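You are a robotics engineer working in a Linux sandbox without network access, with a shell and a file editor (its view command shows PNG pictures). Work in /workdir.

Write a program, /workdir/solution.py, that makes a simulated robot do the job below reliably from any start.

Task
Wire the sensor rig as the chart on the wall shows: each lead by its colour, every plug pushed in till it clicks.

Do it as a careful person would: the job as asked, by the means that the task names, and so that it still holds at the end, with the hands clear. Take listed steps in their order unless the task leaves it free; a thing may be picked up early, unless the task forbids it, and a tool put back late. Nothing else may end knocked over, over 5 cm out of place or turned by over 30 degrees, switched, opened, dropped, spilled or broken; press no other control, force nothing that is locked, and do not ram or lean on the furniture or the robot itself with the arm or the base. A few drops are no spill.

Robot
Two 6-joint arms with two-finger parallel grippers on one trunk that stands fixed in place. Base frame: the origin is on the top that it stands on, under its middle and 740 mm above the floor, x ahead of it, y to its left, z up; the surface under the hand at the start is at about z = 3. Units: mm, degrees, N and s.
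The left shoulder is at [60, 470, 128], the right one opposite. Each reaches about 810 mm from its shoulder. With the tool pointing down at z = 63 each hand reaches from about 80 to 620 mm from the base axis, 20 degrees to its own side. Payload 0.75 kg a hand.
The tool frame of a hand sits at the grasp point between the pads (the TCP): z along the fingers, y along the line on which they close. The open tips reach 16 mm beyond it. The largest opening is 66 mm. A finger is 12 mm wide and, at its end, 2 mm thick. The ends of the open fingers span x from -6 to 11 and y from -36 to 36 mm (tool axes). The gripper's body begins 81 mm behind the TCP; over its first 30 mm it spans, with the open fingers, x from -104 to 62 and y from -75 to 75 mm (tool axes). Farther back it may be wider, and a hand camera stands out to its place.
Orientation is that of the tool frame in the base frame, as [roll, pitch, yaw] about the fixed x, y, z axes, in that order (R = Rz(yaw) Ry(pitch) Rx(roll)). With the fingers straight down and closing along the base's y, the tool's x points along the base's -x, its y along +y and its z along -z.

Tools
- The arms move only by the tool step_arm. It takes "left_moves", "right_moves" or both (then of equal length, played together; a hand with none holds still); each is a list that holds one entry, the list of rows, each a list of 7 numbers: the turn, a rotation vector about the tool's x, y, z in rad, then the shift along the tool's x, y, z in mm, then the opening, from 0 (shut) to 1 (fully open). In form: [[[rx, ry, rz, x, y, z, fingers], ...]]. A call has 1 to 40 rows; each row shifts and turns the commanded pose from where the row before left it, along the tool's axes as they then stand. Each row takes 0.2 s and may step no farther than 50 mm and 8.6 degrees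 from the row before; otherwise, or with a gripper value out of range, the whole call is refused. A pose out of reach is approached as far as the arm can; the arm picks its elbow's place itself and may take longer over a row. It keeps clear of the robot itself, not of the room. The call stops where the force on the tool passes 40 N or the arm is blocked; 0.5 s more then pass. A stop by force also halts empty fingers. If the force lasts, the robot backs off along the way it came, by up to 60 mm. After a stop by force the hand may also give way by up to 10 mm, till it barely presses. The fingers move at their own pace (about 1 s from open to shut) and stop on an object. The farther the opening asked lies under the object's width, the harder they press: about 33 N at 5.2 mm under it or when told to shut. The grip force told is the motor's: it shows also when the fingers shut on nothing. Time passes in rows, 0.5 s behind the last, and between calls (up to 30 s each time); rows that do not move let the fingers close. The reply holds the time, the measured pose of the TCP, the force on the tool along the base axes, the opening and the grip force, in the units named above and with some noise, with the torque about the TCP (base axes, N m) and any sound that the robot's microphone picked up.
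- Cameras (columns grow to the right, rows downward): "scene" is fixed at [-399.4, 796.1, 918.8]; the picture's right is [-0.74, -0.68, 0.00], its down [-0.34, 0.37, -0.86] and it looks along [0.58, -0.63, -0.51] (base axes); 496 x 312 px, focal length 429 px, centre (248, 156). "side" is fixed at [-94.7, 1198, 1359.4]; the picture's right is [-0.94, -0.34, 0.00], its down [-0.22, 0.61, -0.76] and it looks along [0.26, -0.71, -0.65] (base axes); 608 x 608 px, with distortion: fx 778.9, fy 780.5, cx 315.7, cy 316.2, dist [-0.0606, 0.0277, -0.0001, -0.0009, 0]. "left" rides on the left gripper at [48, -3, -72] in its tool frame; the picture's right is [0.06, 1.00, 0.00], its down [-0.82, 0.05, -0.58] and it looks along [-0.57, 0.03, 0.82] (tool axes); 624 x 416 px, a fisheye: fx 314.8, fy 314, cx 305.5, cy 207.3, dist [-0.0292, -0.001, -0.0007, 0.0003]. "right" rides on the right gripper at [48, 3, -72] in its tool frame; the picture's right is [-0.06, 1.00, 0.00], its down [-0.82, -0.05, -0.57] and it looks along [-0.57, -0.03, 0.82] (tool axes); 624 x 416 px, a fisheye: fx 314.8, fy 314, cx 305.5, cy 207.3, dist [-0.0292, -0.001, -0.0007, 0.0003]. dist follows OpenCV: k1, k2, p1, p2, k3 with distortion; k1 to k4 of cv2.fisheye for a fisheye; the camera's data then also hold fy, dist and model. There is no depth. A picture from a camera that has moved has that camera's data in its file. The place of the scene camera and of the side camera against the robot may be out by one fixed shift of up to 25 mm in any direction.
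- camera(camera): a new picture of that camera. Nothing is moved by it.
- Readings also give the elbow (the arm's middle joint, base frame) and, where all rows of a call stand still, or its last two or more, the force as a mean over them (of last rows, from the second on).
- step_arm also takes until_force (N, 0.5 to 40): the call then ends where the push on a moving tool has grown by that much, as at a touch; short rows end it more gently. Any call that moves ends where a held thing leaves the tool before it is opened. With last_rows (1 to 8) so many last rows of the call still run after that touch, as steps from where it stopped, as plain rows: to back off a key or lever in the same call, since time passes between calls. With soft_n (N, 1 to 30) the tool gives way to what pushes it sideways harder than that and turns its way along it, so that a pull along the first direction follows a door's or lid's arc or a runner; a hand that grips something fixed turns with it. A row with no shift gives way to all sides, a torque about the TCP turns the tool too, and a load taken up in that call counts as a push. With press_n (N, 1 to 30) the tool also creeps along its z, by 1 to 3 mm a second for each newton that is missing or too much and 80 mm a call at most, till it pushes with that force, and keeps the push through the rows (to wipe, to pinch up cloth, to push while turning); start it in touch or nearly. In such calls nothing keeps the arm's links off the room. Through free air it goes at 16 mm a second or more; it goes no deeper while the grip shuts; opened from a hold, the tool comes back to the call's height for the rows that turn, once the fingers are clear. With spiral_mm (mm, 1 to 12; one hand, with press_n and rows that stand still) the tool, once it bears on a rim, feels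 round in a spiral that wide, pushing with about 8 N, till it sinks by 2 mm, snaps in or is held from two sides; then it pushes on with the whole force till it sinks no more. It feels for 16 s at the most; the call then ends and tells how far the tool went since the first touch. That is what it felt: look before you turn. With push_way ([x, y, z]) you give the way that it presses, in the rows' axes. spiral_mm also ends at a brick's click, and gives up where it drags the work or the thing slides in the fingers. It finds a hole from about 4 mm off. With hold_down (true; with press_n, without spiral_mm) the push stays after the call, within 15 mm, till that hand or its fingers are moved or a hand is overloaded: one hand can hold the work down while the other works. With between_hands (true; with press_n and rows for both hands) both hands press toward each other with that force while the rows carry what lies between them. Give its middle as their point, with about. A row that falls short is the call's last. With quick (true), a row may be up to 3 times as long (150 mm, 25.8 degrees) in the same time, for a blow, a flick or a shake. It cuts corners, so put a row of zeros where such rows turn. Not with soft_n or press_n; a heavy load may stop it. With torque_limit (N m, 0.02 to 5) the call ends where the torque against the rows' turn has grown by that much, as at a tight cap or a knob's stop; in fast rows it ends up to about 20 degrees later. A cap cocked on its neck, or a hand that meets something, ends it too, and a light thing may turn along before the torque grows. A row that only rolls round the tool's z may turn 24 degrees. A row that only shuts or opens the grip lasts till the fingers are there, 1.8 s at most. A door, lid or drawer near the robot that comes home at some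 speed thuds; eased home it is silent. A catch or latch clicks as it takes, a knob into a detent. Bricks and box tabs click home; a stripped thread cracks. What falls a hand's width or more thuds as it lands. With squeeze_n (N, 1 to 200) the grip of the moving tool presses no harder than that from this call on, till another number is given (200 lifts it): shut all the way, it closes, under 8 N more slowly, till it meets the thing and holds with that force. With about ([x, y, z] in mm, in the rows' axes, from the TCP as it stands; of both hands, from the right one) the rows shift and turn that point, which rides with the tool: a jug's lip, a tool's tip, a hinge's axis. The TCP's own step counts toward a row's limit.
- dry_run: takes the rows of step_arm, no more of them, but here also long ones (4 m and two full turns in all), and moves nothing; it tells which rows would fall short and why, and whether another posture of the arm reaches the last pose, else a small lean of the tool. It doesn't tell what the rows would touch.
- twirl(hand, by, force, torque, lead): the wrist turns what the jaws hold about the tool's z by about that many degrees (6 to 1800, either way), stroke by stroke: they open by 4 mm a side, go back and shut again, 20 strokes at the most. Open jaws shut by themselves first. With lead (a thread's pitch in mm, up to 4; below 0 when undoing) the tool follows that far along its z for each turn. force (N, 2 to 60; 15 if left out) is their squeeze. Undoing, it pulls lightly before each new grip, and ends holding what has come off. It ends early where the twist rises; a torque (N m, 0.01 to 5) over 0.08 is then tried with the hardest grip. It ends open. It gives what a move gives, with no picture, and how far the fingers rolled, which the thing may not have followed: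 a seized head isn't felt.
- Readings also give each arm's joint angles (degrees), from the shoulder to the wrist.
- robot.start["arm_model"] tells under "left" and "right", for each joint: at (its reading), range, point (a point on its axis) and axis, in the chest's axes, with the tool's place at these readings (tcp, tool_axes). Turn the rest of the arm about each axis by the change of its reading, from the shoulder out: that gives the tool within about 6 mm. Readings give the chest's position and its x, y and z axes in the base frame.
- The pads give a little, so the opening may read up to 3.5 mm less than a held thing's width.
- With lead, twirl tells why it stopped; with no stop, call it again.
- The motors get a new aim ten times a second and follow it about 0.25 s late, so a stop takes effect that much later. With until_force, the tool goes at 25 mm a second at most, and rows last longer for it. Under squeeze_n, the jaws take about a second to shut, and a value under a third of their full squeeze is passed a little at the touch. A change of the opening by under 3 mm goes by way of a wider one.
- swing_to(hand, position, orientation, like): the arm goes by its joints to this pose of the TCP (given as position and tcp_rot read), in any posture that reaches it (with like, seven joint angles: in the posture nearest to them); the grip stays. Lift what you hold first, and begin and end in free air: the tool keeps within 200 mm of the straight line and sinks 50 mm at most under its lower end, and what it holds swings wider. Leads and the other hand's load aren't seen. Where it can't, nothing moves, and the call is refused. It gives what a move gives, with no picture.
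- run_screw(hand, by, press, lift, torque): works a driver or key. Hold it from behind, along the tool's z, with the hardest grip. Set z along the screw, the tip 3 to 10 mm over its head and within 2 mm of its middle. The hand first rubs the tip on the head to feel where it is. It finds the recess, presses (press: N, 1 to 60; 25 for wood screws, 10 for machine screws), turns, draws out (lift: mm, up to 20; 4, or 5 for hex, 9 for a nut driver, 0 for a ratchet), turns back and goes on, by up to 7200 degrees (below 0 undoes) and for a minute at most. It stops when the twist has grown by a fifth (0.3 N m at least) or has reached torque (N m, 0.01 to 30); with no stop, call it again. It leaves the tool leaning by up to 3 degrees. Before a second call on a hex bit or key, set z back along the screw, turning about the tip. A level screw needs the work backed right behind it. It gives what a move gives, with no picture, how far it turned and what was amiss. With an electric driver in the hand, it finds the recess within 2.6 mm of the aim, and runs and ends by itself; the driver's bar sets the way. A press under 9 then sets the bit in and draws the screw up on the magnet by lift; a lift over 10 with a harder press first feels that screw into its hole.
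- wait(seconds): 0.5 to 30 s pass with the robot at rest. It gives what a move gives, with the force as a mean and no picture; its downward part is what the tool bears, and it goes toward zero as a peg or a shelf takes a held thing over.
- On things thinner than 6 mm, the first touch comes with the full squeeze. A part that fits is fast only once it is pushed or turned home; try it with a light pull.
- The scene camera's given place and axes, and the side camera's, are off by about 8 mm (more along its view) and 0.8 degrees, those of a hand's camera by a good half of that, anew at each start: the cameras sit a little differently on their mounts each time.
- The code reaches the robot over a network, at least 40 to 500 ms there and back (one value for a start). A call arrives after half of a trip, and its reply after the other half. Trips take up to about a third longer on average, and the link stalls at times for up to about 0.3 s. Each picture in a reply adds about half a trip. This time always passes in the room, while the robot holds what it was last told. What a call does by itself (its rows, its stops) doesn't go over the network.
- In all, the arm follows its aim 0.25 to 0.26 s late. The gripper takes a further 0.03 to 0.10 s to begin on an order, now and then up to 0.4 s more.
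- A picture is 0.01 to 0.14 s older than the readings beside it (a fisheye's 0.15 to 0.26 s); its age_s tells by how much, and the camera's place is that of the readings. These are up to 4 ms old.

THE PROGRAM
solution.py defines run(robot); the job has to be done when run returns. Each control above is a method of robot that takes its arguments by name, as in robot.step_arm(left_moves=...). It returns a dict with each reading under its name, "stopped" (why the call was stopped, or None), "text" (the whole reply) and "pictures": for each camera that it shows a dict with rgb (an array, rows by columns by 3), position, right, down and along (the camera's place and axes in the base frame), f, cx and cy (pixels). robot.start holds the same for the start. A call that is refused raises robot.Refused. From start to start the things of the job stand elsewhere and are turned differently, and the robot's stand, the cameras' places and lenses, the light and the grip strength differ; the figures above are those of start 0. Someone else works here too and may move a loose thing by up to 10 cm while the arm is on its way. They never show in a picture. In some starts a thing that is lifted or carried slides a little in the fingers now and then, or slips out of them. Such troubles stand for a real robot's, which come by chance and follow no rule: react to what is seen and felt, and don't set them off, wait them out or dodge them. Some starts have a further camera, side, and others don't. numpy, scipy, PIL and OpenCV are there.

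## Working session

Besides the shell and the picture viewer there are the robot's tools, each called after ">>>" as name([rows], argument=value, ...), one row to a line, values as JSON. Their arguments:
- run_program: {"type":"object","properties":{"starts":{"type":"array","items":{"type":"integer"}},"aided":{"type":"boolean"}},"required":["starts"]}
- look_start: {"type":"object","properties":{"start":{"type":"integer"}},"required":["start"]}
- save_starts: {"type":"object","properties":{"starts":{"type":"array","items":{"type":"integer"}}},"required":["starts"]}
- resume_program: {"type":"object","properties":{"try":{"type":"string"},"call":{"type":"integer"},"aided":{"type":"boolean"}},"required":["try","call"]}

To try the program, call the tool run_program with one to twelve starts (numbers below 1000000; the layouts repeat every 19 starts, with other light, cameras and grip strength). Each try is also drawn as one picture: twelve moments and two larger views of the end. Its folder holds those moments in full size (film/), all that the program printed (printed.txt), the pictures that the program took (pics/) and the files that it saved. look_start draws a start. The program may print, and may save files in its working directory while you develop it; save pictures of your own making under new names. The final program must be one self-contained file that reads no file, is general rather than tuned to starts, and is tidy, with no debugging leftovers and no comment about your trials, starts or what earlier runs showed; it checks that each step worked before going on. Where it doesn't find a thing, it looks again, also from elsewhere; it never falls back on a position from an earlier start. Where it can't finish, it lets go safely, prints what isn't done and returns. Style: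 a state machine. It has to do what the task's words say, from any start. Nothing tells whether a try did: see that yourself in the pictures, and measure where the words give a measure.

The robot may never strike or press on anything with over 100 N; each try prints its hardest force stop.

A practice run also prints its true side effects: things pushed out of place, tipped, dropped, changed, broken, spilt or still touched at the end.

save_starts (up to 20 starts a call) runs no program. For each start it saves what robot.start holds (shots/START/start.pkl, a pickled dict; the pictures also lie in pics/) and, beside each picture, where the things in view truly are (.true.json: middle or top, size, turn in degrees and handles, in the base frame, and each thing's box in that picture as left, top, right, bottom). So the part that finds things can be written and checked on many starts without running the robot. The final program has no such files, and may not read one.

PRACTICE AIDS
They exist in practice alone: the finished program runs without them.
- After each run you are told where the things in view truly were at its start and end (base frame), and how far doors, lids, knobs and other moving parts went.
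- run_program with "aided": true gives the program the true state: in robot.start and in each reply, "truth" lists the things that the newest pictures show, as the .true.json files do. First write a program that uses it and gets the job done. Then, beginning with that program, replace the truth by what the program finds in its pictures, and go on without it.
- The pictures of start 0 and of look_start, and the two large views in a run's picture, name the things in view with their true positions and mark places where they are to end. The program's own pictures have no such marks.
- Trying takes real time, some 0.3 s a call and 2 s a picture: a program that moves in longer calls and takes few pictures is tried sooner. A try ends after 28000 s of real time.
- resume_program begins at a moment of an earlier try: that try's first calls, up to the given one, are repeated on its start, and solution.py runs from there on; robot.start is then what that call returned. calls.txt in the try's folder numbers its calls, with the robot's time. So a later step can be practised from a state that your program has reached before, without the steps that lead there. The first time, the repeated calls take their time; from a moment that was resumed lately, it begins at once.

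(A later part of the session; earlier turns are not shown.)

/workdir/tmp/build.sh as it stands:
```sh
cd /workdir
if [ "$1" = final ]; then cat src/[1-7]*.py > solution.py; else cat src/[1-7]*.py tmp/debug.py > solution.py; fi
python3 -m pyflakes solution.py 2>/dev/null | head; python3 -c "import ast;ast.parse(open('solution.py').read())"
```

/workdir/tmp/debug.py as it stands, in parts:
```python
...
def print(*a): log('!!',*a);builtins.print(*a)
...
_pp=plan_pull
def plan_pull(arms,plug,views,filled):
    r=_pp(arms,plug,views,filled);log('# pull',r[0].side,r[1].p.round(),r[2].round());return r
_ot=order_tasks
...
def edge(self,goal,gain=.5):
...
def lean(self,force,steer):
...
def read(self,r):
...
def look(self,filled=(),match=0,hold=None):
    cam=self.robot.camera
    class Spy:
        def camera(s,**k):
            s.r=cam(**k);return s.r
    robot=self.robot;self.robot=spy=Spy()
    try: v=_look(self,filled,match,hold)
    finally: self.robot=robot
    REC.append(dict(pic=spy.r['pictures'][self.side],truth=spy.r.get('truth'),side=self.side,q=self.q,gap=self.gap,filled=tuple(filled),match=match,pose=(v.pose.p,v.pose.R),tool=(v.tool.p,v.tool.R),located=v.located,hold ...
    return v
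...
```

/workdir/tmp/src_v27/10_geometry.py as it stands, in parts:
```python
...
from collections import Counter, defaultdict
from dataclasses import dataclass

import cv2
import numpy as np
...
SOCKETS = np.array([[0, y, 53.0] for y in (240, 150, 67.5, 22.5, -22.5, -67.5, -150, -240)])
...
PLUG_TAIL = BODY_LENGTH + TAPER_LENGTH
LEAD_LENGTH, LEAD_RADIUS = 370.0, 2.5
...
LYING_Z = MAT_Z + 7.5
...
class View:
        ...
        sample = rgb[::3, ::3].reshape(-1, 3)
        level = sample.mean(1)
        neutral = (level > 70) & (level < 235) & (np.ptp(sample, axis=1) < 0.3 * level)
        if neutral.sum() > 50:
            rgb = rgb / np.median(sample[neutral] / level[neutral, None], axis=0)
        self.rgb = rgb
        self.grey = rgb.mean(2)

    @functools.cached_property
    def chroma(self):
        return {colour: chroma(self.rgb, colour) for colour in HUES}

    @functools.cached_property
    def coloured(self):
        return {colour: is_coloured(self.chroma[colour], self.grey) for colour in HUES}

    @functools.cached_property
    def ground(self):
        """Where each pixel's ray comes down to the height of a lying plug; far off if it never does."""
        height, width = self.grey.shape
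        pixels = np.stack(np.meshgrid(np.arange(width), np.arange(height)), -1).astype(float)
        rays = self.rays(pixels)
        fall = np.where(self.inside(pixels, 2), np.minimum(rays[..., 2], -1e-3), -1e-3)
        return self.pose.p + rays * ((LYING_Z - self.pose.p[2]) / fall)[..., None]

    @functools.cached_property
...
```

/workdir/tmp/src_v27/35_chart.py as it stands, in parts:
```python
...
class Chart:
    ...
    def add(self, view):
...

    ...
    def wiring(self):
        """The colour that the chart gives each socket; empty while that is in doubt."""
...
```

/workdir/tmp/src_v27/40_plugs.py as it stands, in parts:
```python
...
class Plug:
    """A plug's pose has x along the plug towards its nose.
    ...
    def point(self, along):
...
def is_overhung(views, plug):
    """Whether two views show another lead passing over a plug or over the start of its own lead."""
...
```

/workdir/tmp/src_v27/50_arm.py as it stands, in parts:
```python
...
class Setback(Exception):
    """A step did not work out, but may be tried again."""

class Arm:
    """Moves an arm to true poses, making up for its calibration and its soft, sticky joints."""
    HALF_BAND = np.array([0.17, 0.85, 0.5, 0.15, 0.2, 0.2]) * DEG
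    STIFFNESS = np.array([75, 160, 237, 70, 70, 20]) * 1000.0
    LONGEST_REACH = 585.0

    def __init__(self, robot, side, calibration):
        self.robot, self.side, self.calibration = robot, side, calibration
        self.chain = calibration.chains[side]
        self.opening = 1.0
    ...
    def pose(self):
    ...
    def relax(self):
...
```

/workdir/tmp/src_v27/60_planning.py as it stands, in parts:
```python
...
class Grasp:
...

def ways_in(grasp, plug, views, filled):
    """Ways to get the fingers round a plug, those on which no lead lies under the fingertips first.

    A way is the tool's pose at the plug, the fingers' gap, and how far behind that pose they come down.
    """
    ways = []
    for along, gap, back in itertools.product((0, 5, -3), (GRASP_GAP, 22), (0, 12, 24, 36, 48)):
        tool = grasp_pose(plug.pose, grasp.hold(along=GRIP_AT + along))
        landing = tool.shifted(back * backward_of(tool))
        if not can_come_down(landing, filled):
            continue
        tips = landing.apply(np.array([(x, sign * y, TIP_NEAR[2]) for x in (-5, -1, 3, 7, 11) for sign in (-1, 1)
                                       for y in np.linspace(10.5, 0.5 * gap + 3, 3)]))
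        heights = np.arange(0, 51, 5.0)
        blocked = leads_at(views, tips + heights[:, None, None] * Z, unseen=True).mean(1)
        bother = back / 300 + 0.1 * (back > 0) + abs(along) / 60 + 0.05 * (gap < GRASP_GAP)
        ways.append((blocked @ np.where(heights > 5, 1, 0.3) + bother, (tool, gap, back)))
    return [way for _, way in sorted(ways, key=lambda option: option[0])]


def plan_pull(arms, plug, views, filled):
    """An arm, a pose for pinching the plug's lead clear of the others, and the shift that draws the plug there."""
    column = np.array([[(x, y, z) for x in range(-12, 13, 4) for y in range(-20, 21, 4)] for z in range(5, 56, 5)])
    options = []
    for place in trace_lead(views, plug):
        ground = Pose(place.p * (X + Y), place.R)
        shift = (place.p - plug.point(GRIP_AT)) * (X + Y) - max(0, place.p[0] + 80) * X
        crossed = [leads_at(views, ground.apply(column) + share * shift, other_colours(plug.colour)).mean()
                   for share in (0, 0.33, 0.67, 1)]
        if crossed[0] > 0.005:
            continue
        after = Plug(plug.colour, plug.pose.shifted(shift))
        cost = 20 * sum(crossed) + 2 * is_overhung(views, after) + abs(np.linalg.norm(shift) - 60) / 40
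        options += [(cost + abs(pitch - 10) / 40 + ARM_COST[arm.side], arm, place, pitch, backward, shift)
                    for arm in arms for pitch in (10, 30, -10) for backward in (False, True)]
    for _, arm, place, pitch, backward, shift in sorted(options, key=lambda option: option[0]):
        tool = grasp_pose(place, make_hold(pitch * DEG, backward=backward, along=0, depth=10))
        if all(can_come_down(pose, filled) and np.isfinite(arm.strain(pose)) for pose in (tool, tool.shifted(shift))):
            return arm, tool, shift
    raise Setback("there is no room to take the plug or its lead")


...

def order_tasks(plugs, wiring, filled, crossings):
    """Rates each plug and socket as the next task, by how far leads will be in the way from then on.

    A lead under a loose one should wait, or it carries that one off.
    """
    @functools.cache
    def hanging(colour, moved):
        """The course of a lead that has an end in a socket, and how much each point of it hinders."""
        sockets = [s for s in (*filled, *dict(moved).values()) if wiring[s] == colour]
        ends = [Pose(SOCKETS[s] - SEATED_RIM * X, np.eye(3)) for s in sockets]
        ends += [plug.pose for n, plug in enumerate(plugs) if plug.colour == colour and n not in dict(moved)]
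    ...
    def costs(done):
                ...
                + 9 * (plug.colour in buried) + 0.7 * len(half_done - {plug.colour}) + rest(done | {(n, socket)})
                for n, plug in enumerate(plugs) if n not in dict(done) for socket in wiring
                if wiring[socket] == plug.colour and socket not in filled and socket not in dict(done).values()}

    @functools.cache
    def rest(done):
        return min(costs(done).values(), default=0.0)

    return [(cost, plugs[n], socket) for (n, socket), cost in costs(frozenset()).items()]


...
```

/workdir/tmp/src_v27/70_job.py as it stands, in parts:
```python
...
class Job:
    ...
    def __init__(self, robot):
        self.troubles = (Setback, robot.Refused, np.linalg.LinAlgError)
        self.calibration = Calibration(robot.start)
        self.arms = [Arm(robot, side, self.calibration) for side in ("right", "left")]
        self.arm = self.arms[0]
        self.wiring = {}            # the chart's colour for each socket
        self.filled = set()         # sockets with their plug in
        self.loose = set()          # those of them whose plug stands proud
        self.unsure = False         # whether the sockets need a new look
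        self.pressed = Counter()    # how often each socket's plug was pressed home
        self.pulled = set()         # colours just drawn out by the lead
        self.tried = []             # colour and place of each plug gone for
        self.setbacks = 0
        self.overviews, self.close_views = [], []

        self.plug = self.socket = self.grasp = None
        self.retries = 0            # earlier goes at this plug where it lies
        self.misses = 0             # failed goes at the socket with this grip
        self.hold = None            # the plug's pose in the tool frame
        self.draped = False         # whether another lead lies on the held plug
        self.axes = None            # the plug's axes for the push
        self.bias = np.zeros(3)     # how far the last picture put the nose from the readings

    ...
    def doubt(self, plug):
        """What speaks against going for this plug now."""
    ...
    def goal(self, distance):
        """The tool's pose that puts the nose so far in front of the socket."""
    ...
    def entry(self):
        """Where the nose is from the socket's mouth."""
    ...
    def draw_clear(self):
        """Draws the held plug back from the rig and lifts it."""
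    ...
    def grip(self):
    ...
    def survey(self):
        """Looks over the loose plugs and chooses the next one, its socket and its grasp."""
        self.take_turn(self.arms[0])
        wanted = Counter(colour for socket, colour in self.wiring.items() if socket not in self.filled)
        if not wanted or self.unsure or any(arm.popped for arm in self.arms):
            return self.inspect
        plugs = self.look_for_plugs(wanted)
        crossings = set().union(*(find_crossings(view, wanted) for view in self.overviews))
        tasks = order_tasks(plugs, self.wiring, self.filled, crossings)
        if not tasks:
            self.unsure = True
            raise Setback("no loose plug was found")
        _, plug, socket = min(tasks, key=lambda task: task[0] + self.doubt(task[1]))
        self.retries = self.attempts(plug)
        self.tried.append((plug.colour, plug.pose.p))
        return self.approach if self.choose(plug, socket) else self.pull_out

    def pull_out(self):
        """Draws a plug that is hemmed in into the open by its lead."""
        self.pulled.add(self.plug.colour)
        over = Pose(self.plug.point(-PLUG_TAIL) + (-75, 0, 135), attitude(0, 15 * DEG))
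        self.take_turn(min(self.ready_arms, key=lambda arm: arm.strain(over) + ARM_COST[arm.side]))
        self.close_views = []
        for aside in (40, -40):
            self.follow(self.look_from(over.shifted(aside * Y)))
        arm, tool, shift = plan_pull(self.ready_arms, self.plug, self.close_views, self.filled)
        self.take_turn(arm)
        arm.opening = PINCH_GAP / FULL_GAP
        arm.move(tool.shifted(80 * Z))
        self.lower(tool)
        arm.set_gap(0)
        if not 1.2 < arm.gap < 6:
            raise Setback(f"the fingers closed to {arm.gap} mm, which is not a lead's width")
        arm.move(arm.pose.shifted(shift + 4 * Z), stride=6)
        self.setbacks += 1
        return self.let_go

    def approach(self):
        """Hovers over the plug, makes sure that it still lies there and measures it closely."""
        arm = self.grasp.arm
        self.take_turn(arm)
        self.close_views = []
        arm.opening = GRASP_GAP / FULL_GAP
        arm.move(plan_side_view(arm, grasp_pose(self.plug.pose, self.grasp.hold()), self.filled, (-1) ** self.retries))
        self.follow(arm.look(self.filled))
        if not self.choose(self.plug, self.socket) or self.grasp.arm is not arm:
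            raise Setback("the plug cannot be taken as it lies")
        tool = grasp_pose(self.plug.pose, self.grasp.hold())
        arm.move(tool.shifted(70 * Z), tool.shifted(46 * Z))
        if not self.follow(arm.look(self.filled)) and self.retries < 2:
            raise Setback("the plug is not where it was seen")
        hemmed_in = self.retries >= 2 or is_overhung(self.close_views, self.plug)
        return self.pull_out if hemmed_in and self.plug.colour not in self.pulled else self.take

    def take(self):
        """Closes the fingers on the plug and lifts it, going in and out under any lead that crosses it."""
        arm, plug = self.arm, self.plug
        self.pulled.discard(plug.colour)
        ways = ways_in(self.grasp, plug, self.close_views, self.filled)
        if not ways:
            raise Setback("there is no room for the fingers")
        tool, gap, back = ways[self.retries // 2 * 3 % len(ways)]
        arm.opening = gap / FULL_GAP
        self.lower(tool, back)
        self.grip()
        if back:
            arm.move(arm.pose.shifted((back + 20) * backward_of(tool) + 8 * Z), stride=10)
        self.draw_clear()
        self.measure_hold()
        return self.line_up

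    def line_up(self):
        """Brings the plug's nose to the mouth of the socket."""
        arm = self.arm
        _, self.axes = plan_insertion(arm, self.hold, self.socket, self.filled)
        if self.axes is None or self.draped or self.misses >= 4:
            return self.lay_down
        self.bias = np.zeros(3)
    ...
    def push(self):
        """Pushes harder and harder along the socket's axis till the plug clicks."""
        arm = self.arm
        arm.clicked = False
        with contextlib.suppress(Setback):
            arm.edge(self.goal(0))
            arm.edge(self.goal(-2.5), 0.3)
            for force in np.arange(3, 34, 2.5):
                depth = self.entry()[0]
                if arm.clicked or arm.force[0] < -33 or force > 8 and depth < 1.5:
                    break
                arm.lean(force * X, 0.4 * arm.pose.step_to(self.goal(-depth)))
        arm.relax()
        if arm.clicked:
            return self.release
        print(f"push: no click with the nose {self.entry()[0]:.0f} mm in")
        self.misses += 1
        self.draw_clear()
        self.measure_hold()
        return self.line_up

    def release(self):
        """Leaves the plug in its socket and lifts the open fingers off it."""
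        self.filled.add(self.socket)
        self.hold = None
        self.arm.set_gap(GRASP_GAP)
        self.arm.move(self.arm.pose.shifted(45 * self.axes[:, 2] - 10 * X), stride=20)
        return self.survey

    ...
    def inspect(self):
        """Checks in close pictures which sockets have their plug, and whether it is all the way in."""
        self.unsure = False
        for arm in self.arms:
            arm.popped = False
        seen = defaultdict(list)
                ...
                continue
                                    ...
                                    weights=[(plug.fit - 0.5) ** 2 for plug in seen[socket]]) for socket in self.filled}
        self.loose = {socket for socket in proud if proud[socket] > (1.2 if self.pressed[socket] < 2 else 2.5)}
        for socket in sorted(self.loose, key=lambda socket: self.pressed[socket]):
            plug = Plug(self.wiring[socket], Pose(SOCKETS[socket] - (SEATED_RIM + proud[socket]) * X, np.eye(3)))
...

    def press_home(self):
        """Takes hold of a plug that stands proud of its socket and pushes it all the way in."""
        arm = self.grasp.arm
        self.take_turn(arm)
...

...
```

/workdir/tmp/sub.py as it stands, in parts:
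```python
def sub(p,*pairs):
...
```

>>> run_program(starts=[950,19002,76004,380011,950017])

```text
start 950: the program ran to its end; ended at 768 s after 490 calls; force stops 0; side effects: none; picture: runs/028_start950/film.png
truly, at the start (base frame, mm): yellow lead middle [345.0, -96.0, 6.0]; yellow plug middle [470.0, -75.0, 11.0], turned -100.0 degrees; yellow plug middle [456.0, -158.0, 11.0], turned -100.0 degrees; blue lead middle [354.0, 9.0, 6.0]; blue plug middle [474.0, 51.0, 11.0], turned -90.0 degrees; blue plug middle [474.0, -33.0, 11.0], turned -90.0 degrees; orange lead middle [227.0, -284.0, 6.0]; orange plug middle [353.0, -292.0, 11.0], turned -113.0 degrees; orange plug middle [320.0, -369.0, 11.0], turned -113.0 degrees; green lead middle [349.0, -261.0, 7.0]; green plug middle [473.0, -221.0, 11.0], turned -98.0 degrees; green plug middle [461.0, -304.0, 11.0], turned -98.0 degrees; black loupe middle [260.0, 410.0, 20.0], turned -90.0 degrees; orange oilstone middle [250.0, 338.0, 13.0], turned 0.0 degrees; red caddy middle [450.0, 290.0, 15.0], turned -90.0 degrees; marking blue tin middle [260.0, 255.0, 16.0], turned -90.0 degrees
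truly, at the end (base frame, mm): yellow lead middle [405.0, -70.0, 28.0]; yellow plug middle [511.0, 40.0, 52.0], turned -90.0 degrees; yellow plug middle [511.0, -177.0, 52.0], turned -90.0 degrees; blue lead middle [398.0, -77.0, 39.0]; blue plug middle [511.0, -132.0, 53.0], turned -90.0 degrees; blue plug middle [511.0, -50.0, 52.0], turned 82.0 degrees; orange lead middle [395.0, -313.0, 29.0]; orange plug middle [511.0, -268.0, 53.0], turned -90.0 degrees; orange plug middle [512.0, -350.0, 53.0], turned -89.0 degrees; green lead middle [408.0, -346.0, 30.0]; green plug middle [511.0, -223.0, 53.0], turned -88.0 degrees; green plug middle [511.0, -440.0, 53.0], turned -90.0 degrees; black loupe middle [260.0, 410.0, 20.0], turned -90.0 degrees; orange oilstone middle [250.0, 338.0, 13.0], turned 0.0 degrees; small oiler middle [260.0, 180.0, 59.0], turned -90.0 degrees; red caddy middle [450.0, 290.0, 15.0], turned -90.0 degrees
push: no click with the nose -1 mm in
push: no click with the nose -1 mm in
The rig is wired as the chart shows.

start 19002: the program ran to its end; ended at 577 s after 434 calls; force stops 0; side effects: none; picture: runs/028_start19002/film.png
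truly, at the start (base frame, mm): yellow lead middle [215.0, -210.0, 7.0]; yellow plug middle [299.0, -112.0, 11.0], turned -54.0 degrees; yellow plug middle [334.0, -181.0, 11.0], turned -62.0 degrees; blue lead middle [283.0, -85.0, 6.0]; blue plug middle [390.0, -17.0, 11.0], turned -77.0 degrees; blue plug middle [409.0, -98.0, 11.0], turned -77.0 degrees; orange lead middle [308.0, -413.0, 6.0]; orange plug middle [426.0, -367.0, 11.0], turned -88.0 degrees; orange plug middle [429.0, -451.0, 11.0], turned -88.0 degrees; green lead middle [296.0, -270.0, 6.0]; green plug middle [421.0, -248.0, 11.0], turned -100.0 degrees; green plug middle [407.0, -331.0, 11.0], turned -99.0 degrees; small oiler middle [210.0, 180.0, 59.0], turned -90.0 degrees; marking blue tin middle [210.0, 255.0, 16.0], turned -90.0 degrees; red caddy middle [400.0, 290.0, 15.0], turned -90.0 degrees; orange oilstone middle [200.0, 338.0, 13.0], turned 0.0 degrees
truly, at the end (base frame, mm): yellow lead middle [354.0, -69.0, 32.0]; yellow plug middle [461.0, 40.0, 53.0], turned -89.0 degrees; yellow plug middle [461.0, -177.0, 52.0], turned -90.0 degrees; blue lead middle [345.0, -97.0, 28.0]; blue plug middle [461.0, -50.0, 53.0], turned -90.0 degrees; blue plug middle [461.0, -132.0, 52.0], turned -90.0 degrees; orange lead middle [345.0, -311.0, 28.0]; orange plug middle [461.0, -268.0, 53.0], turned -89.0 degrees; orange plug middle [461.0, -350.0, 52.0], turned -89.0 degrees; green lead middle [354.0, -331.0, 33.0]; green plug middle [461.0, -223.0, 53.0], turned -89.0 degrees; green plug middle [461.0, -440.0, 54.0], turned -91.0 degrees; black loupe middle [210.0, 410.0, 20.0], turned -90.0 degrees; orange oilstone middle [200.0, 338.0, 13.0], turned 0.0 degrees; red caddy middle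 [400.0, 290.0, 15.0], turned -90.0 degrees; marking blue tin middle [210.0, 255.0, 16.0], turned -90.0 degrees
The rig is wired as the chart shows.

start 76004: the program ran to its end; ended at 604 s after 416 calls; force stops 0; side effects: none; picture: runs/028_start76004/film.png
truly, at the start (base frame, mm): yellow lead middle [265.0, -129.0, 6.0]; yellow plug middle [383.0, -83.0, 11.0], turned -88.0 degrees; yellow plug middle [386.0, -167.0, 11.0], turned -88.0 degrees; blue lead middle [243.0, 8.0, 6.0]; blue plug middle [365.0, 42.0, 11.0], turned -93.0 degrees; blue plug middle [360.0, -41.0, 11.0], turned -93.0 degrees; orange lead middle [271.0, -353.0, 6.0]; orange plug middle [397.0, -366.0, 11.0], turned -115.0 degrees; orange plug middle [361.0, -442.0, 11.0], turned -115.0 degrees; green lead middle [214.0, -228.0, 6.0]; green plug middle [341.0, -228.0, 11.0], turned -110.0 degrees; green plug middle [313.0, -307.0, 11.0], turned -110.0 degrees; small oiler middle [210.0, 180.0, 59.0], turned -90.0 degrees; marking blue tin middle [210.0, 255.0, 16.0], turned -90.0 degrees; red caddy middle [400.0, 290.0, 15.0], turned -90.0 degrees; orange oilstone middle [200.0, 338.0, 13.0], turned 0.0 degrees
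truly, at the end (base frame, mm): yellow lead middle [355.0, -68.0, 32.0]; yellow plug middle [461.0, 40.0, 52.0], turned -89.0 degrees; yellow plug middle [461.0, -178.0, 54.0], turned -91.0 degrees; blue lead middle [345.0, -88.0, 28.0]; blue plug middle [461.0, -50.0, 53.0], turned -90.0 degrees; blue plug middle [461.0, -132.0, 52.0], turned -90.0 degrees; orange lead middle [345.0, -312.0, 30.0]; orange plug middle [461.0, -268.0, 53.0], turned -89.0 degrees; orange plug middle [461.0, -350.0, 53.0], turned -89.0 degrees; green lead middle [354.0, -330.0, 33.0]; green plug middle [461.0, -223.0, 53.0], turned -90.0 degrees; green plug middle [461.0, -440.0, 54.0], turned -92.0 degrees; red caddy middle [400.0, 290.0, 15.0], turned -90.0 degrees; marking blue tin middle [210.0, 255.0, 16.0], turned -90.0 degrees; small oiler middle [210.0, 180.0, 59.0], turned -90.0 degrees
push: no click with the nose 1 mm in
The rig is wired as the chart shows.

start 380011: the program ran to its end; ended at 873 s after 554 calls; force stops 0; side effects: none; picture: runs/028_start380011/film.png
truly, at the start (base frame, mm): yellow lead middle [171.0, -214.0, 6.0]; yellow plug middle [260.0, -116.0, 11.0], turned -63.0 degrees; yellow plug middle [281.0, -184.0, 11.0], turned -45.0 degrees; blue lead middle [275.0, -62.0, 6.0]; blue plug middle [382.0, -1.0, 11.0], turned -75.0 degrees; blue plug middle [404.0, -82.0, 11.0], turned -75.0 degrees; orange lead middle [284.0, -365.0, 8.0]; orange plug middle [409.0, -368.0, 11.0], turned -108.0 degrees; orange plug middle [383.0, -448.0, 11.0], turned -112.0 degrees; green lead middle [257.0, -280.0, 9.0]; green plug middle [377.0, -225.0, 11.0], turned -83.0 degrees; green plug middle [374.0, -307.0, 11.0], turned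 -81.0 degrees; black loupe middle [210.0, 410.0, 20.0], turned -90.0 degrees; red caddy middle [400.0, 290.0, 15.0], turned -90.0 degrees; orange oilstone middle [200.0, 338.0, 13.0], turned 0.0 degrees; marking blue tin middle [210.0, 255.0, 16.0], turned -90.0 degrees
truly, at the end (base frame, mm): yellow lead middle [377.0, -97.0, 41.0]; yellow plug middle [460.0, 39.0, 53.0], turned -88.0 degrees; yellow plug middle [460.0, -177.0, 53.0], turned -91.0 degrees; blue lead middle [346.0, -81.0, 28.0]; blue plug middle [461.0, -50.0, 54.0], turned -88.0 degrees; blue plug middle [461.0, -133.0, 53.0], turned -90.0 degrees; orange lead middle [383.0, -276.0, 33.0]; orange plug middle [461.0, -268.0, 53.0], turned 94.0 degrees; orange plug middle [461.0, -350.0, 53.0], turned 90.0 degrees; green lead middle [385.0, -290.0, 38.0]; green plug middle [461.0, -223.0, 54.0], turned -91.0 degrees; green plug middle [461.0, -439.0, 53.0], turned -94.0 degrees; black loupe middle [210.0, 410.0, 20.0], turned -90.0 degrees; orange oilstone middle [200.0, 338.0, 13.0], turned 0.0 degrees; red caddy middle [400.0, 290.0, 15.0], turned -90.0 degrees; marking blue tin middle [210.0, 255.0, 16.0], turned -90.0 degrees
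pull_out: there is no room to take the plug or its lead
The rig is wired as the chart shows.

start 950017: the program ran to its end; ended at 594 s after 457 calls; force stops 0; side effects: none; picture: runs/028_start950017/film.png
truly, at the start (base frame, mm): yellow lead middle [283.0, -77.0, 7.0]; yellow plug middle [412.0, -93.0, 11.0], turned -121.0 degrees; yellow plug middle [370.0, -163.0, 11.0], turned -119.0 degrees; blue lead middle [200.0, 21.0, 5.0]; blue plug middle [320.0, 61.0, 11.0], turned -91.0 degrees; blue plug middle [319.0, -23.0, 11.0], turned -91.0 degrees; orange lead middle [340.0, -364.0, 6.0]; orange plug middle [467.0, -375.0, 11.0], turned -114.0 degrees; orange plug middle [432.0, -451.0, 11.0], turned -114.0 degrees; green lead middle [326.0, -196.0, 6.0]; green plug middle [448.0, -228.0, 11.0], turned -124.0 degrees; green plug middle [401.0, -298.0, 11.0], turned -124.0 degrees; black loupe middle [260.0, 410.0, 20.0], turned -90.0 degrees; red caddy middle [450.0, 290.0, 15.0], turned -90.0 degrees; orange oilstone middle [250.0, 338.0, 13.0], turned 0.0 degrees; marking blue tin middle [260.0, 255.0, 16.0], turned -90.0 degrees
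truly, at the end (base frame, mm): yellow lead middle [406.0, -75.0, 32.0]; yellow plug middle [511.0, 39.0, 54.0], turned -87.0 degrees; yellow plug middle [510.0, -178.0, 54.0], turned -90.0 degrees; blue lead middle [395.0, -95.0, 31.0]; blue plug middle [511.0, -50.0, 54.0], turned -88.0 degrees; blue plug middle [511.0, -133.0, 53.0], turned -89.0 degrees; orange lead middle [395.0, -310.0, 31.0]; orange plug middle [511.0, -268.0, 53.0], turned -90.0 degrees; orange plug middle [511.0, -350.0, 54.0], turned -91.0 degrees; green lead middle [404.0, -332.0, 34.0]; green plug middle [511.0, -223.0, 54.0], turned -88.0 degrees; green plug middle [510.0, -440.0, 54.0], turned -91.0 degrees; black loupe middle [260.0, 410.0, 20.0], turned -90.0 degrees; orange oilstone middle [250.0, 338.0, 13.0], turned 0.0 degrees; marking blue tin middle [260.0, 255.0, 16.0], turned -90.0 degrees; small oiler middle [260.0, 180.0, 59.0], turned -90.0 degrees
push: no click with the nose 9 mm in
push: no click with the nose 7 mm in
push: stopped in row 5 (right hand): the held thing left the tool; the commanded pose is now the measured one
The rig is wired as the chart shows.
```

```bash
cd /workdir; python3 tmp/s.py 028 | awk '/^==/{p=($2 ~ /950|380011/)} p'; grep -h "rss" runs/028*/log.txt; grep -h "trace lean" runs/028_start950017/log.txt | cut -c12-330; echo; grep -h "no click" -A3 runs/028_start950/log.txt runs/028_start76004/log.txt | cut -c1-240
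```

```text
== runs/028_start380011
 find_rig pic5 read_chart pic6 prepare_left_arm <# g<o g<y o<g y<g>
pic14 b(-68,120) h15>2 r c0.0 f0.94 g13.6 P[8.4 0.1 0.5]F18 <# g<o g<y o<g y<b y<g>
pic22 b(-91,204) h15>1 r c0.0 f0.96 g13.3 P[10.5 -0.9 1.5]F20 <# g<o g<y o<g y<g>
pic30 g(-98,-107) h9>7 r c0.0 f0.94 g13.5 P[9.9 0.2 3.1]F23 <# g<o o<g y<g>
pic38 g(-94,-22) h15>4 r c0.0 f0.94 g12.8 P[9. -0.3 1.8]F23
pic46 y(-212,86) h26>0 r c1.0 f0.94 g14.0 P[8.9 -1.6 2.1]F18
pic54 o(-103,-281) h-70>6 r c0.0 f0.74 g13.0 P[8.8 -0.4 2.2]F23 <# y<o>
pic62 o(-66,-196) h-60>5 r p37 r0 b0 c0.8 f0.90 <# back 0 gap 22 err [-2.5 -0.1 -0.4]> g13.3 P[10.5 0.3 2.8]F26
pic67 y(-74,-3) h20>3 r c0.0 f0.77 <# back 12 gap 26 err [ 3.  -0.7  1.5]> g13.4 L[-75.2, -30.9, 20.0] <heard pop 590.9> lay_down let_go
pic70 y(-77,-3) h19>3 r c0.0 1:1.7 0:-0.3 2:-1.0 4:None 3:None 4:None 3:None 5:-0.5 7:-0.1 6:-1.2 2:-1.0 4:None 3:None 5:-0.1 2:-0.7 1:2.3 0:0.1 inspect <# g<y>
pic80 y(-116,31) h3>3 r c0.0 f0.94 g13.1 P[9.4 0.1 1.5]F20
pic87 g(-9,-11) h0>4 n no grasp pull_out <pull_out: there is no room to take the plug or its lead> recover let_go
pic92 g(-8,-10) h0>4 n no grasp <# pull right [-105.    9.   64.] [-74.  13.   0.]> pull_out let_go
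pic95 g(-82,50) h58>4 r c0.0 f0.84 g13.4 P[9.7 -0. 2.4]F26
pic99 survey 1:1.6 0:-0.1 2:-0.8 4:0.5 3:-0.9 4:0.1 3:-1.1 5:-0.2 7:-0.1 6:-1.3 inspect press_home
pic104 survey 1:1.5 0:-0.5 2:-1.0 4:0.6 3:-0.8 4:0.1 3:-1.0 5:-0.4 7:0.1 6:0.1 inspect <The rig is wired as the chart shows.>
== runs/028_start950
 find_rig pic5 read_chart pic6 prepare_left_arm <# o<g>
pic14 g(-61,-105) h-8>7 r c0.0 f0.94 g14.0 P[9.2 0.1 3.4]F20 <# o<g>
pic22 g(-49,-19) h16>4 r c0.0 f0.94 g13.2 P[9.7 0.1 1.3]F23
pic30 y(-66,42) h-10>3 r c0.0 f0.96 g14.0 P[8.9 -0. 0.4]F18
pic38 o(-202,-172) h-23>6 r c0.0 f0.94 g14.1 P[9.4 0. 2.8]F20 <# o<y y<o>
pic46 o(-118,-74) h23>5 r p27 r0 b0 c0.9 f0.81 g13.1 L[-98.7, 2.2, 24.9] lay_down let_go
pic53 o(-70,-104) h9>5 r c0.3 f0.94 g13.1 <push: no click with the nose -1 mm in> P[-43.9 -3.5 26.3]F8 <push: no click with the nose -1 mm in> P[-45.9 -3. 26.3]F8 P[10. -0.1 1.1]F20
pic65 b(-48,253) h1>2 r p32 r7 b0 c2.6 f0.65 g13.8 P[9.6 -0.3 1.1]F20 <# y<b>
pic73 b(-47,154) h7>1 r c0.0 f0.94 <# back 0 gap 22 err [-2.7  1.4 -1.7]> g13.0 P[8.5 -0.4 0.4]F13
pic78 y(-50,130) h4>0 r c1.7 f0.93 g13.5 P[8.8 -0.1 0.]F16
pic82 survey 1:0.2 0:-1.4 2:0.0 4:-0.4 3:-0.5 4:-0.2 3:None 5:0.0 7:0.2 6:0.5 inspect press_home
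pic87 survey 1:0.3 0:-0.5 2:-0.4 4:-0.5 3:-0.8 4:-0.0 3:-1.9 5:-0.1 7:0.1 6:0.3 inspect <The rig is wired as the chart shows.>
== runs/028_start950017
 find_rig pic5 read_chart pic8 prepare_left_arm
pic16 o(-56,-177) h-24>5 r c0.0 f0.94 g13.8 P[9.8 -0.1 3.9]F23 <# g<o>
pic24 o(-92,-256) h-30>6 r c0.0 f0.94 g13.1 P[10.4 0.5 4.4]F26
pic32 g(-122,-101) h-34>7 r c0.0 f0.94 g13.8 P[9.8 0.1 4.3]F23
pic40 g(-71,-27) h11>4 r c0.0 f0.94 g13.1 P[11.2 -0.5 2.8]F28
pic48 y(-152,34) h-29>3 r c0.0 f0.94 g14.0 P[9. -0.6 3.]F18
pic56 y(-101,122) h15>0 r p37 r0 b0 c2.3 f0.94 g12.9 <push: no click with the nose 9 mm in> P[-52.5 3.2 15.5]F23 <push: no click with the nose 7 mm in> P[-38.3 0.6 4.1]F20 <push: stopped in row 5 (right hand): the held thing left the tool; the> recover let_go
pic62 y(-102,122) h15>0 r p37 r0 b0 c2.3 1:None 0:-5.2 2:None 4:0.5 3:-0.3 4:0.4 3:None 5:-0.2 7:-0.1 6:0.2 2:None 4:0.8 3:0.1 5:-0.0 2:None 1:None 0:-5.1 inspect press_home
pic71 b(-204,179) h-1>2 r c0.0 f0.94 g13.9 P[10.2 -0.9 2.]F16
pic76 b(-200,263) h68>1 r c0.0 f0.94 g12.8 P[10.8 -0.5 2.]F23
pic80 survey 1:2.0 0:0.7 2:0.4 4:0.5 3:-0.5 4:0.5 3:-1.0 5:0.0 7:-0.4 6:0.0 inspect <The rig is wired as the chart shows.>
#trace rss 403 cpu 33
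#trace rss 473 cpu 41
#trace rss 372 cpu 28
#trace rss 347 cpu 38
#trace rss 480 cpu 32
 3:1.7,0.4,-0.5|-7,-1,0 6:3.1,0.3,-0.2|-9,-1,-1 8:3.6,0.4,0.1|-10,-2,-2 10:4.4,0.4,0.7|-11,-1,-1 13:4.6,0.4,1.0|-15,-2,-3 16:5.3,0.5,1.4|-16,-0,-1 18:7.2,0.4,3.1|-17,-1,-1 20:8.4,0.8,4.0|-19,-1,-1 23:9.8,0.7,3.9|-23,-1,-3 grip 33.0
 3:2.2,0.6,-0.5|-7,-1,0 6:3.1,0.6,-0.4|-9,-2,-0 8:3.7,0.9,-0.3|-9,-1,-1 10:4.6,0.8,-0.2|-11,-1,-3 13:5.0,0.9,0.0|-13,-1,-3 16:5.3,1.0,-0.1|-15,0,-4 18:6.4,0.9,0.7|-15,0,-3 20:7.9,1.3,2.2|-16,1,-5 23:9.1,0.9,3.2|-18,-1,-4 26:10.5,1.3,4.0|-19,1,-2 grip 32.7
 3:2.4,0.2,-0.4|-7,1,0 6:2.8,0.2,-0.3|-8,1,-1 8:3.3,0.3,-0.0|-10,0,-2 10:4.4,0.2,0.7|-13,1,-3 13:5.4,-0.1,1.6|-15,-0,-4 16:6.0,0.1,2.0|-17,2,-2 18:7.3,0.2,3.5|-16,1,-1 20:8.3,0.2,3.5|-18,0,-3 23:9.7,0.4,4.1|-20,1,-2 grip 32.8
 3:2.4,0.5,-0.4|-8,-4,0 6:3.6,0.6,-0.0|-8,-3,-0 8:4.6,0.4,-0.1|-9,1,-2 10:5.2,0.5,-0.0|-12,-2,-2 13:5.7,0.5,0.6|-12,-2,-3 16:5.9,0.5,0.8|-14,-1,-3 18:7.0,0.9,1.3|-16,-0,-3 20:7.2,1.0,1.3|-18,-1,-4 23:7.5,0.8,1.2|-21,-1,-5 26:9.9,0.8,1.8|-19,1,-4 28:11.2,1.0,2.6|-23,-1,-5 grip 33.7
 3:2.1,0.0,0.3|-11,-5,1 6:2.5,0.1,0.3|-12,-4,-0 8:3.7,0.1,0.4|-10,-4,-1 10:4.8,0.5,0.3|-15,-5,-1 13:4.9,0.6,0.3|-13,-1,-1 16:5.2,0.8,0.3|-18,-3,-2 18:8.6,0.4,2.5|-17,-1,-2 grip 32.9
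 3:3.8,0.9,-0.5|-1,4,2 6:5.4,0.9,-0.6|-2,4,1 8:5.8,1.0,-0.5|-7,3,-1 10:6.3,0.7,-0.4|-4,7,-0 13:6.8,0.8,-0.4|-7,7,-1 16:7.2,0.3,0.0|-13,2,-2 18:8.0,0.2,0.2|-13,5,-2 20:8.3,-0.1,0.9|-16,1,-2 grip 32.7
 3:1.9,1.2,0.8|-4,-1,1 6:2.5,1.4,0.8|-9,-4,0 8:3.9,1.4,0.7|-6,2,1 10:4.3,1.6,0.7|-9,1,1 13:4.7,1.8,0.9|-10,3,-1 16:5.2,1.9,1.1|-15,-1,-2 18:5.7,1.9,1.4|-13,5,0 grip 25.6
 3:2.7,0.3,-0.2|-10,-6,0 6:3.5,0.4,-0.3|-11,-6,1 8:4.6,0.8,-0.1|-11,-3,-0 10:5.0,0.8,-0.1|-13,-3,-1 13:6.1,0.8,0.5|-10,3,0 16:10.4,0.4,1.6|-10,3,-1 grip 33.0
 3:2.7,0.8,0.3|-8,-5,1 6:4.3,0.9,0.5|-3,1,0 8:5.3,1.1,0.3|-7,3,1 10:5.5,1.3,0.3|-10,1,-1 13:6.1,1.5,0.7|-11,3,-1 16:6.4,1.8,0.8|-18,-4,-2 18:7.1,1.9,0.6|-20,-3,-3 20:9.5,1.5,1.9|-20,-2,-4 23:10.9,1.6,2.3|-20,1,-2 grip 33.4

!! push: no click with the nose -1 mm in
#trace -30,-0.3,-2.9 -25,1.5,-1.2 -20,0.7,-0.1 -15,0.3,-0.3 -10,-0.4,0.8 -8,0.3,0.7 -5,-0.6,-0.2 -3,0.4,-0.8 -1,0.0,-1.5 -1,0.7,-2.1
#trace lean 3:-1.3,0.8,-2.1|-12,-3,4 6:-1.2,0.9,-2.0|-13,-2,2 8:-1.1,0.7,-2.2|-15,0,5 grip 33.3
449s pic58 push entry [-43.9  -3.5  26.3] bias [ 0.1 -0.2 -0.1] hold [-11.7  -0.3  20.4] pitch 33 roll 0 F 8
--
!! push: no click with the nose -1 mm in
#trace -30,0.6,-1.3 -25,-0.1,-2.2 -19,0.5,0.4 -15,-0.5,0.1 -11,-0.4,-0.1 -9,0.4,-0.1 -5,0.2,0.4 -3,-0.0,-1.0 -1,0.8,-1.4 -1,0.9,-1.6
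#trace lean 3:-0.5,1.1,-1.8|-12,-2,3 6:-0.5,1.3,-1.8|-15,-2,2 8:-0.6,1.3,-1.8|-16,-1,3 grip 33.1
475s pic60 push entry [-45.9  -3.   26.3] bias [-0.1  0.1 -0.1] hold [-11.6  -0.3  20.3] pitch 32 roll 0 F 8
--
!! push: no click with the nose 1 mm in
#trace -31,-0.7,-3.0 -26,-0.1,-3.4 -20,0.2,0.1 -15,0.1,-0.5 -11,-0.5,-0.5 -8,-0.6,0.7 -5,-0.5,0.0 -3,-2.6,-0.7 -2,-2.9,0.0 -2,-1.8,-0.2 -1,-0.6,0.2 -0,2.1,0.2 0,2.0,-0.7
#trace lean 3:0.6,1.8,-0.8|-10,-1,4 6:0.5,1.1,-0.8|-10,-0,5 8:0.5,0.8,-0.7|-12,1,3 grip 33.1
312s pic43 push entry [-47.    1.7  26.6] bias [ 0.2 -0.1  0.1] hold [-11.   -0.3  22.1] pitch 31 roll 0 F 8
```

```bash
cd /workdir && cat tmp/t38.py; python3 tmp/s.py 019 021 022 023 024 026 027 028 | awk '/^==/{r=$2} /# back [1-9]|gap 22|line_up lay_down|\] lay_down|closed to/{print substr(r,6), substr($0,1,190)}' | grep -v "019_start35\|021_start35"
```

```text
exec(open('tmp/t23.py').read().split("if __name__")[0])
import re
for run in sorted(sum((glob.glob('runs/'+a+'*') for a in sys.argv[1:]),[])):
    R,files=load(run);L=open(run+'/log.txt').read().split('\n');out=[];col=None
    for l in L:
        m=re.match(r'\d+s pic(\d+) survey (\w+) \[(.*?)\] h(\S+)',l)
        if m: col=m[2];h=float(m[4])
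        m=re.match(r'\d+s pic(\d+) approach \[(.*?)\]',l)
        if m:
            n=int(m[1]);vs=[view_of(R,files,n-2),view_of(R,files,n-1)]
            p=fit_plug(vs[::-1],col,Pose(np.array(m[2].split(),float),turn(h*DEG*Z)),(3,3,3,.3,.3))
            ground=p.pose.apply(np.array([(x, y, 0) for x in range(-50, 21, 3) for y in range(-9, 10, 3)]))
            s=leads_at(vs,ground+np.arange(4,49,4)[:,None,None]*Z,other_colours(col)).any(0).mean()
            if s>0: out.append(f'over{n}{col[0]}:{s:.2f}')
        m=re.match(r'\d+s pic(\d+) (take|line_up).* hold \[',l)
        if m:
            v=view_of(R,files,int(m[1])-1)
            if v.hold is None: continue
            p=find_held(v,col,v.hold);pose=p.pose if p else v.tool@v.hold
            points=np.array([[(x, y, 0) for x in range(-22, -1, 2)] for y in (-5, -2.5, 0, 2.5, 5)])
            s=leads_at([v],pose.apply(points),other_colours(col)).mean()
            if s>0: out.append(f'drape{m[1]}{col[0]}:{s:.2f}')
    print(run[5:],*out)
019_start25 pic36 g(-88,94) h73>4 r c0.0 f0.84 <# back 48 gap 26 err [-0.3 -2.3 -0.3]> g3.4 <take: the fingers closed to 3.4 mm, which is not a plug's width> recover let_go
019_start25 pic50 g(-97,102) h87>4 r c0.0 f0.86 <# back 48 gap 26 err [-1.2 -2.4 -2.3]> g2.8 <take: the fingers closed to 2.8 mm, which is not a plug's width> recover let_go
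019_start25 pic53 g(-90,95) h79>4 r c0.0 f0.82 <# back 36 gap 26 err [-0.7 -2.9 -2. ]> g2.7 <take: the fingers closed to 2.7 mm, which is not a plug's width> recover let_go
019_start25 pic56 g(-97,96) h82>4 r c0.0 f0.86 <# back 48 gap 22 err [ 0.5 -2.9 -0.5]> g2.5 <take: the fingers closed to 2.5 mm, which is not a plug's width> recover let_go
019_start25 pic59 g(-112,97) h88>4 r c0.0 f0.85 <# back 24 gap 22 err [-0.3 -2.1 -1.5]> g3.2 <take: the fingers closed to 3.2 mm, which is not a plug's width> recover let_go
019_start25 pic62 g(-120,102) h84>4 r c0.0 f0.85 <# back 36 gap 22 err [ 1.5 -2.2 -1.1]> g2.7 <take: the fingers closed to 2.7 mm, which is not a plug's width> recover let_go
019_start25 pic65 g(-118,108) h85>4 r c0.0 f0.84 <# back 12 gap 22 err [ 1.7 -0.9 -0.6]> g13.2 P[9.7 -0.3 1.3]F20
019_start30 pic50 y(-120,-40) h41>3 r p27 r0 b0 c0.8 f0.88 <# back 48 gap 26 err [-1.1 -0.8 -1.4]> g2.8 <take: the fingers closed to 2.8 mm, which is not a plug's width> recover let_go
019_start32 pic17 y(-164,136) h52>0 r c1.0 f0.86 <# back 36 gap 26 err [-1.2  1.  -1. ]> g13.2 <push: no click with the nose 1 mm in> P[-46.8 -3. 18.6]F8 P[12.1 -1.9 0.5]F20
019_start32 pic44 o(-85,-242) h-23>6 r c0.0 f0.70 <# back 48 gap 26 err [-0.2  0.3 -1. ]> g13.0 P[10. -0.7 2.9]F23
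019_start34 pic45 o(-189,-167) h-55>6 r c0.0 f0.94 <# back 36 gap 26 err [-0.9  1.  -1.9]> g13.3 P[9.9 -0.7 3.3]F23
022_start45 pic50 g(-44,-51) h25>7 r p37 r-7 b0 c3.6 f0.78 g14.1 <push: no click with the nose 7 mm in> P[-53. -4.7 20.]F30 <push: no click with the nose 8 mm in> P[-55.2 -3. 19.2]F33 <push: no click wi
024_start106 pic71 o(-68,-194) h-61>5 r p37 r0 b0 c0.8 f0.72 <# back 24 gap 26 err [ 1.5 -1.8  0.3]> g2.5 <take: the fingers closed to 2.5 mm, which is not a plug's width> recover let_go
024_start106 pic77 y(-76,-10) h27>3 r c0.1 f0.74 <# back 24 gap 26 err [ 0.9 -0.2  0.8]> g13.1 L[-89.6, -39.8, 17.5] <heard pop 517.4> <# back 0 gap 0 err [11.  11.4 -8.7]> lay_down let_go
024_start108 pic67 g(-171,-95) h-21>7 r c0.0 f0.85 <# back 36 gap 26 err [ 0.  -0.4 -0. ]> g2.6 <take: the fingers closed to 2.6 mm, which is not a plug's width> recover let_go
026_start113 pic73 b(-91,158) h21>2 l p32 r-14 b0 c23.9 f0.69 g13.0 line_up lay_down let_go
027_start19002 pic23 y(-174,92) h35>0 r c0.9 f0.90 <# back 36 gap 26 err [-2.3  0.3 -0.8]> g13.1 P[8.2 0.3 -0.4]F13
027_start38003 pic59 o(-172,-100) h-9>5 r c0.0 f0.83 <# back 12 gap 26 err [ 1.8 -2.5 -0.4]> g13.6 P[9.7 -0.1 3.9]F20
027_start5701 pic64 g(-179,-94) h15>7 r c0.0 f0.72 <# back 0 gap 22 err [-6.4  3.2 -2.1]> g0.0 <take: the fingers closed to 0.0 mm, which is not a plug's width> recover let_go
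027_start5701 pic67 g(-184,-149) h-66>7 r c0.0 f0.77 g12.8 L[-175.7, 73.1, 25.4] lay_down let_go
027_start950017 pic56 y(-100,125) h19>0 r p37 r0 b0 c2.3 f0.93 g13.3 <push: no click with the nose 8 mm in> P[-52. 2.1 13.7]F20 <push: no click with the nose 7 mm in> P[-50.3 3. 7.3]F20 <push: no click with
028_start19002 pic23 y(-174,91) h35>0 r c0.9 f0.90 <# back 0 gap 22 err [-3.  -0.2 -1.3]> g13.7 P[9.6 0. 0.9]F18
028_start380011 pic62 o(-66,-196) h-60>5 r p37 r0 b0 c0.8 f0.90 <# back 0 gap 22 err [-2.5 -0.1 -0.4]> g13.3 P[10.5 0.3 2.8]F26
028_start380011 pic67 y(-74,-3) h20>3 r c0.0 f0.77 <# back 12 gap 26 err [ 3.  -0.7  1.5]> g13.4 L[-75.2, -30.9, 20.0] <heard pop 590.9> lay_down let_go
028_start950 pic46 o(-118,-74) h23>5 r p27 r0 b0 c0.9 f0.81 g13.1 L[-98.7, 2.2, 24.9] lay_down let_go
028_start950 pic73 b(-47,154) h7>1 r c0.0 f0.94 <# back 0 gap 22 err [-2.7  1.4 -1.7]> g13.0 P[8.5 -0.4 0.4]F13
```

```bash
cd /workdir && python3 - <<'E'
exec(open('tmp/sub.py').read())
sub('src/10_geometry.py',
("""        return self.pose.p + rays * ((LYING_Z - self.pose.p[2]) / fall)[..., None]
""","""        return (self.pose.p + rays * ((LYING_Z - self.pose.p[2]) / fall)[..., None]).astype(np.float32)
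"""))
sub('src/60_planning.py',
("""def plan_pull(arms, plug, views, filled):
    \"\"\"An arm, a pose for pinching the plug's lead clear of the others, and the shift that draws the plug there.\"\"\"
""","""def plan_pull(arms, plug, views, filled, anchors):
    \"\"\"An arm, a pose for pinching the plug's lead clear of the others, and the shift that draws the plug there.

    anchors holds the socket of the lead's other end, if that is in; the lead must stay slack.
    \"\"\"
"""),
("""        if crossed[0] > 0.005:
            continue
""","""        slack = LEAD_LENGTH - np.linalg.norm(place.p - plug.point(-PLUG_TAIL))
        if crossed[0] > 0.005 or any(np.linalg.norm(place.p + shift - SOCKETS[s]) > slack for s in anchors):
            continue
"""),
("""def order_tasks(plugs, wiring, filled, crossings):
    \"\"\"Rates each plug and socket as the next task, by how far leads will be in the way from then on.
""","""def order_tasks(plugs, wiring, filled, crossings):
    \"\"\"Rates each pair of a plug's number and a socket as the next task, by how far leads will then be in the way.
"""),
("""    \"\"\"
    @functools.cache
    def hanging(""","""    \"\"\"
    plugs = [Plug(plug.colour, plug.pose) for plug in plugs]

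    @functools.cache
    def hanging("""),
("    return [(cost, plugs[n], socket) for (n, socket), cost in costs(frozenset()).items()]","    return costs(frozenset())"))
sub('src/70_job.py',
("""        _, plug, socket = min(tasks, key=lambda task: task[0] + self.doubt(task[1]))
""","""        number, socket = min(tasks, key=lambda task: tasks[task] + self.doubt(plugs[task[0]]))
        plug = plugs[number]
"""),
("""        arm, tool, shift = plan_pull(self.ready_arms, self.plug, self.close_views, self.filled)
""","""        anchors = [socket for socket in self.filled if self.wiring[socket] == self.plug.colour]
        arm, tool, shift = plan_pull(self.ready_arms, self.plug, self.close_views, self.filled, anchors)
"""),
("""        hemmed_in = self.retries >= 2 or is_overhung(self.close_views, self.plug)
""","""        self.ways = ways_in(self.grasp, self.plug, self.close_views, self.filled)
        hemmed_in = not self.ways or self.ways[0].back or self.retries >= 2 or is_overhung(self.close_views, self.plug)
"""),
("""        arm, plug = self.arm, self.plug
        self.pulled.discard(plug.colour)
        ways = ways_in(self.grasp, plug, self.close_views, self.filled)
        if not ways:
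            raise Setback("there is no room for the fingers")
        tool, gap, back = ways[self.retries // 2 * 3 % len(ways)]
""","""        arm = self.arm
        self.pulled.discard(self.plug.colour)
        if not self.ways:
            raise Setback("there is no room for the fingers")
        tool, gap, back = self.ways[self.retries // 2 * 3 % len(self.ways)]
"""),
("""        self.retries = 0            # earlier""","""        self.ways = []              # ways to get the fingers round the plug
        self.retries = 0            # earlier"""),
("""        self.loose = set()          # those of them whose plug stands proud
""","""        self.latched = set()        # those of them that clicked
        self.loose = set()          # those of them whose plug is not all the way in
"""),
("""        with contextlib.suppress(Setback):
            arm.edge(self.goal(0))
""","""        with noted("push"):
            arm.edge(self.goal(0))
"""),
("""        arm.relax()
        if arm.clicked:
            return self.release
        print(f"push: no click with the nose {self.entry()[0]:.0f} mm in")
        self.misses += 1
""","""        depth = self.entry()[0]
        arm.relax()
        if arm.clicked:
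            return self.release
        print(f"push: no click with the nose {depth:.0f} mm in")
        if depth > 5:
            self.setbacks += 1
            self.unsure = True
            return self.release
        self.misses += 1
"""),
("""        \"\"\"Pushes harder and harder along the socket's axis till the plug clicks.\"\"\"
""","""        \"\"\"Pushes harder and harder along the socket's axis till the plug clicks.

        A plug that sticks half way in is left there, to be pressed home with a new grip.
        \"\"\"
"""),
("""        self.filled.add(self.socket)
        self.hold = None
""","""        self.filled.add(self.socket)
        if self.arm.clicked:
            self.latched.add(self.socket)
        self.hold = None
"""),
("""        self.loose = {socket for socket in proud if proud[socket] > (1.2 if self.pressed[socket] < 2 else 2.5)}
""","""        self.latched &= self.filled
        self.loose = {socket for socket in proud if proud[socket] > 2.5
                      or self.pressed[socket] < 2 and (proud[socket] > 1.2 or socket not in self.latched)}
"""),
("""        \"\"\"Takes hold of a plug that stands proud of its socket and pushes it all the way in.\"\"\"
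""","""        \"\"\"Takes hold of a plug that stands proud and pushes it home; one that will not latch is drawn out again.\"\"\"
"""),
("""        self.grip()
        self.hold = None
        with contextlib.suppress(Setback):
            for force in np.arange(5, 21, 3.0):
                arm.lean(force * X, np.zeros(6))
""","""        self.grip()
        if self.pressed[self.socket] > 2 and self.socket not in self.latched:
            self.filled.remove(self.socket)
            del self.pressed[self.socket]
            self.draw_clear()
            return self.lay_down
        self.hold, arm.clicked = None, False
        with noted("press_home"):
            for force in np.arange(5, 33, 3.0):
                if force > 20 and (arm.clicked or self.socket in self.latched) or arm.force[0] < -33:
                    break
                arm.lean(force * X, np.zeros(6))
"""))
sub('src/50_arm.py',
("""class Arm:
""","""@contextlib.contextmanager
def noted(step):
    \"\"\"Lets a Setback end a step early, and prints it.\"\"\"
    try:
        yield
    except Setback as setback:
        print(f"{step}: {setback}")


class Arm:
"""))
sub('src/60_planning.py',
("""def ways_in(grasp, plug, views, filled):
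    \"\"\"Ways to get the fingers round a plug, those on which no lead lies under the fingertips first.

    A way is the tool's pose at the plug, the fingers' gap, and how far behind that pose they come down.
    \"\"\"
""","""class Way(NamedTuple):
    \"\"\"The tool's pose at a plug, the fingers' gap, and how far behind that pose they come down.\"\"\"
    tool: Pose
    gap: float
    back: int


def ways_in(grasp, plug, views, filled):
    \"\"\"Ways to get the fingers round a plug, those on which no lead lies under the fingertips first.\"\"\"
"""),
("+ bother, (tool, gap, back)))","+ bother, Way(tool, gap, back)))"))
sub('src/10_geometry.py',("from dataclasses import dataclass\n","from dataclasses import dataclass\nfrom typing import NamedTuple\n"))
sub('tmp/debug.py',("""def plan_pull(arms,plug,views,filled):
    r=_pp(arms,plug,views,filled)""","""def plan_pull(*a):
    r=_pp(*a)"""),
("REC.append(dict(pic=spy.r['pictures'][self.side],","REC.append(dict(pic={k:x for k,x in spy.r['pictures'][self.side].items() if k!='rgb'},"))
E
bash tmp/build.sh; awk 'length>120{print FILENAME": "$0}' src/*.py; grep -n "def lay_down" -A12 src/70_job.py
```

```text
372:    def lay_down(self):
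373-        """Lays the held plug on the mat, to take it anew."""
374-        tool = plan_lay_down(self.arm, self.hold, self.socket, self.filled, self.overviews)
375-        if tool is None:
376-            raise Setback("there is no place to lay the plug down")
377-        self.arm.move(tool.shifted((CARRY_Z - LYING_Z) * Z))
378-        self.lower(tool)
379-        self.hold = None
380-        self.setbacks += 1
381-        return self.let_go
382-
383-    def inspect(self):
384-        """Checks in close pictures which sockets have their plug, and whether it is all the way in."""
```

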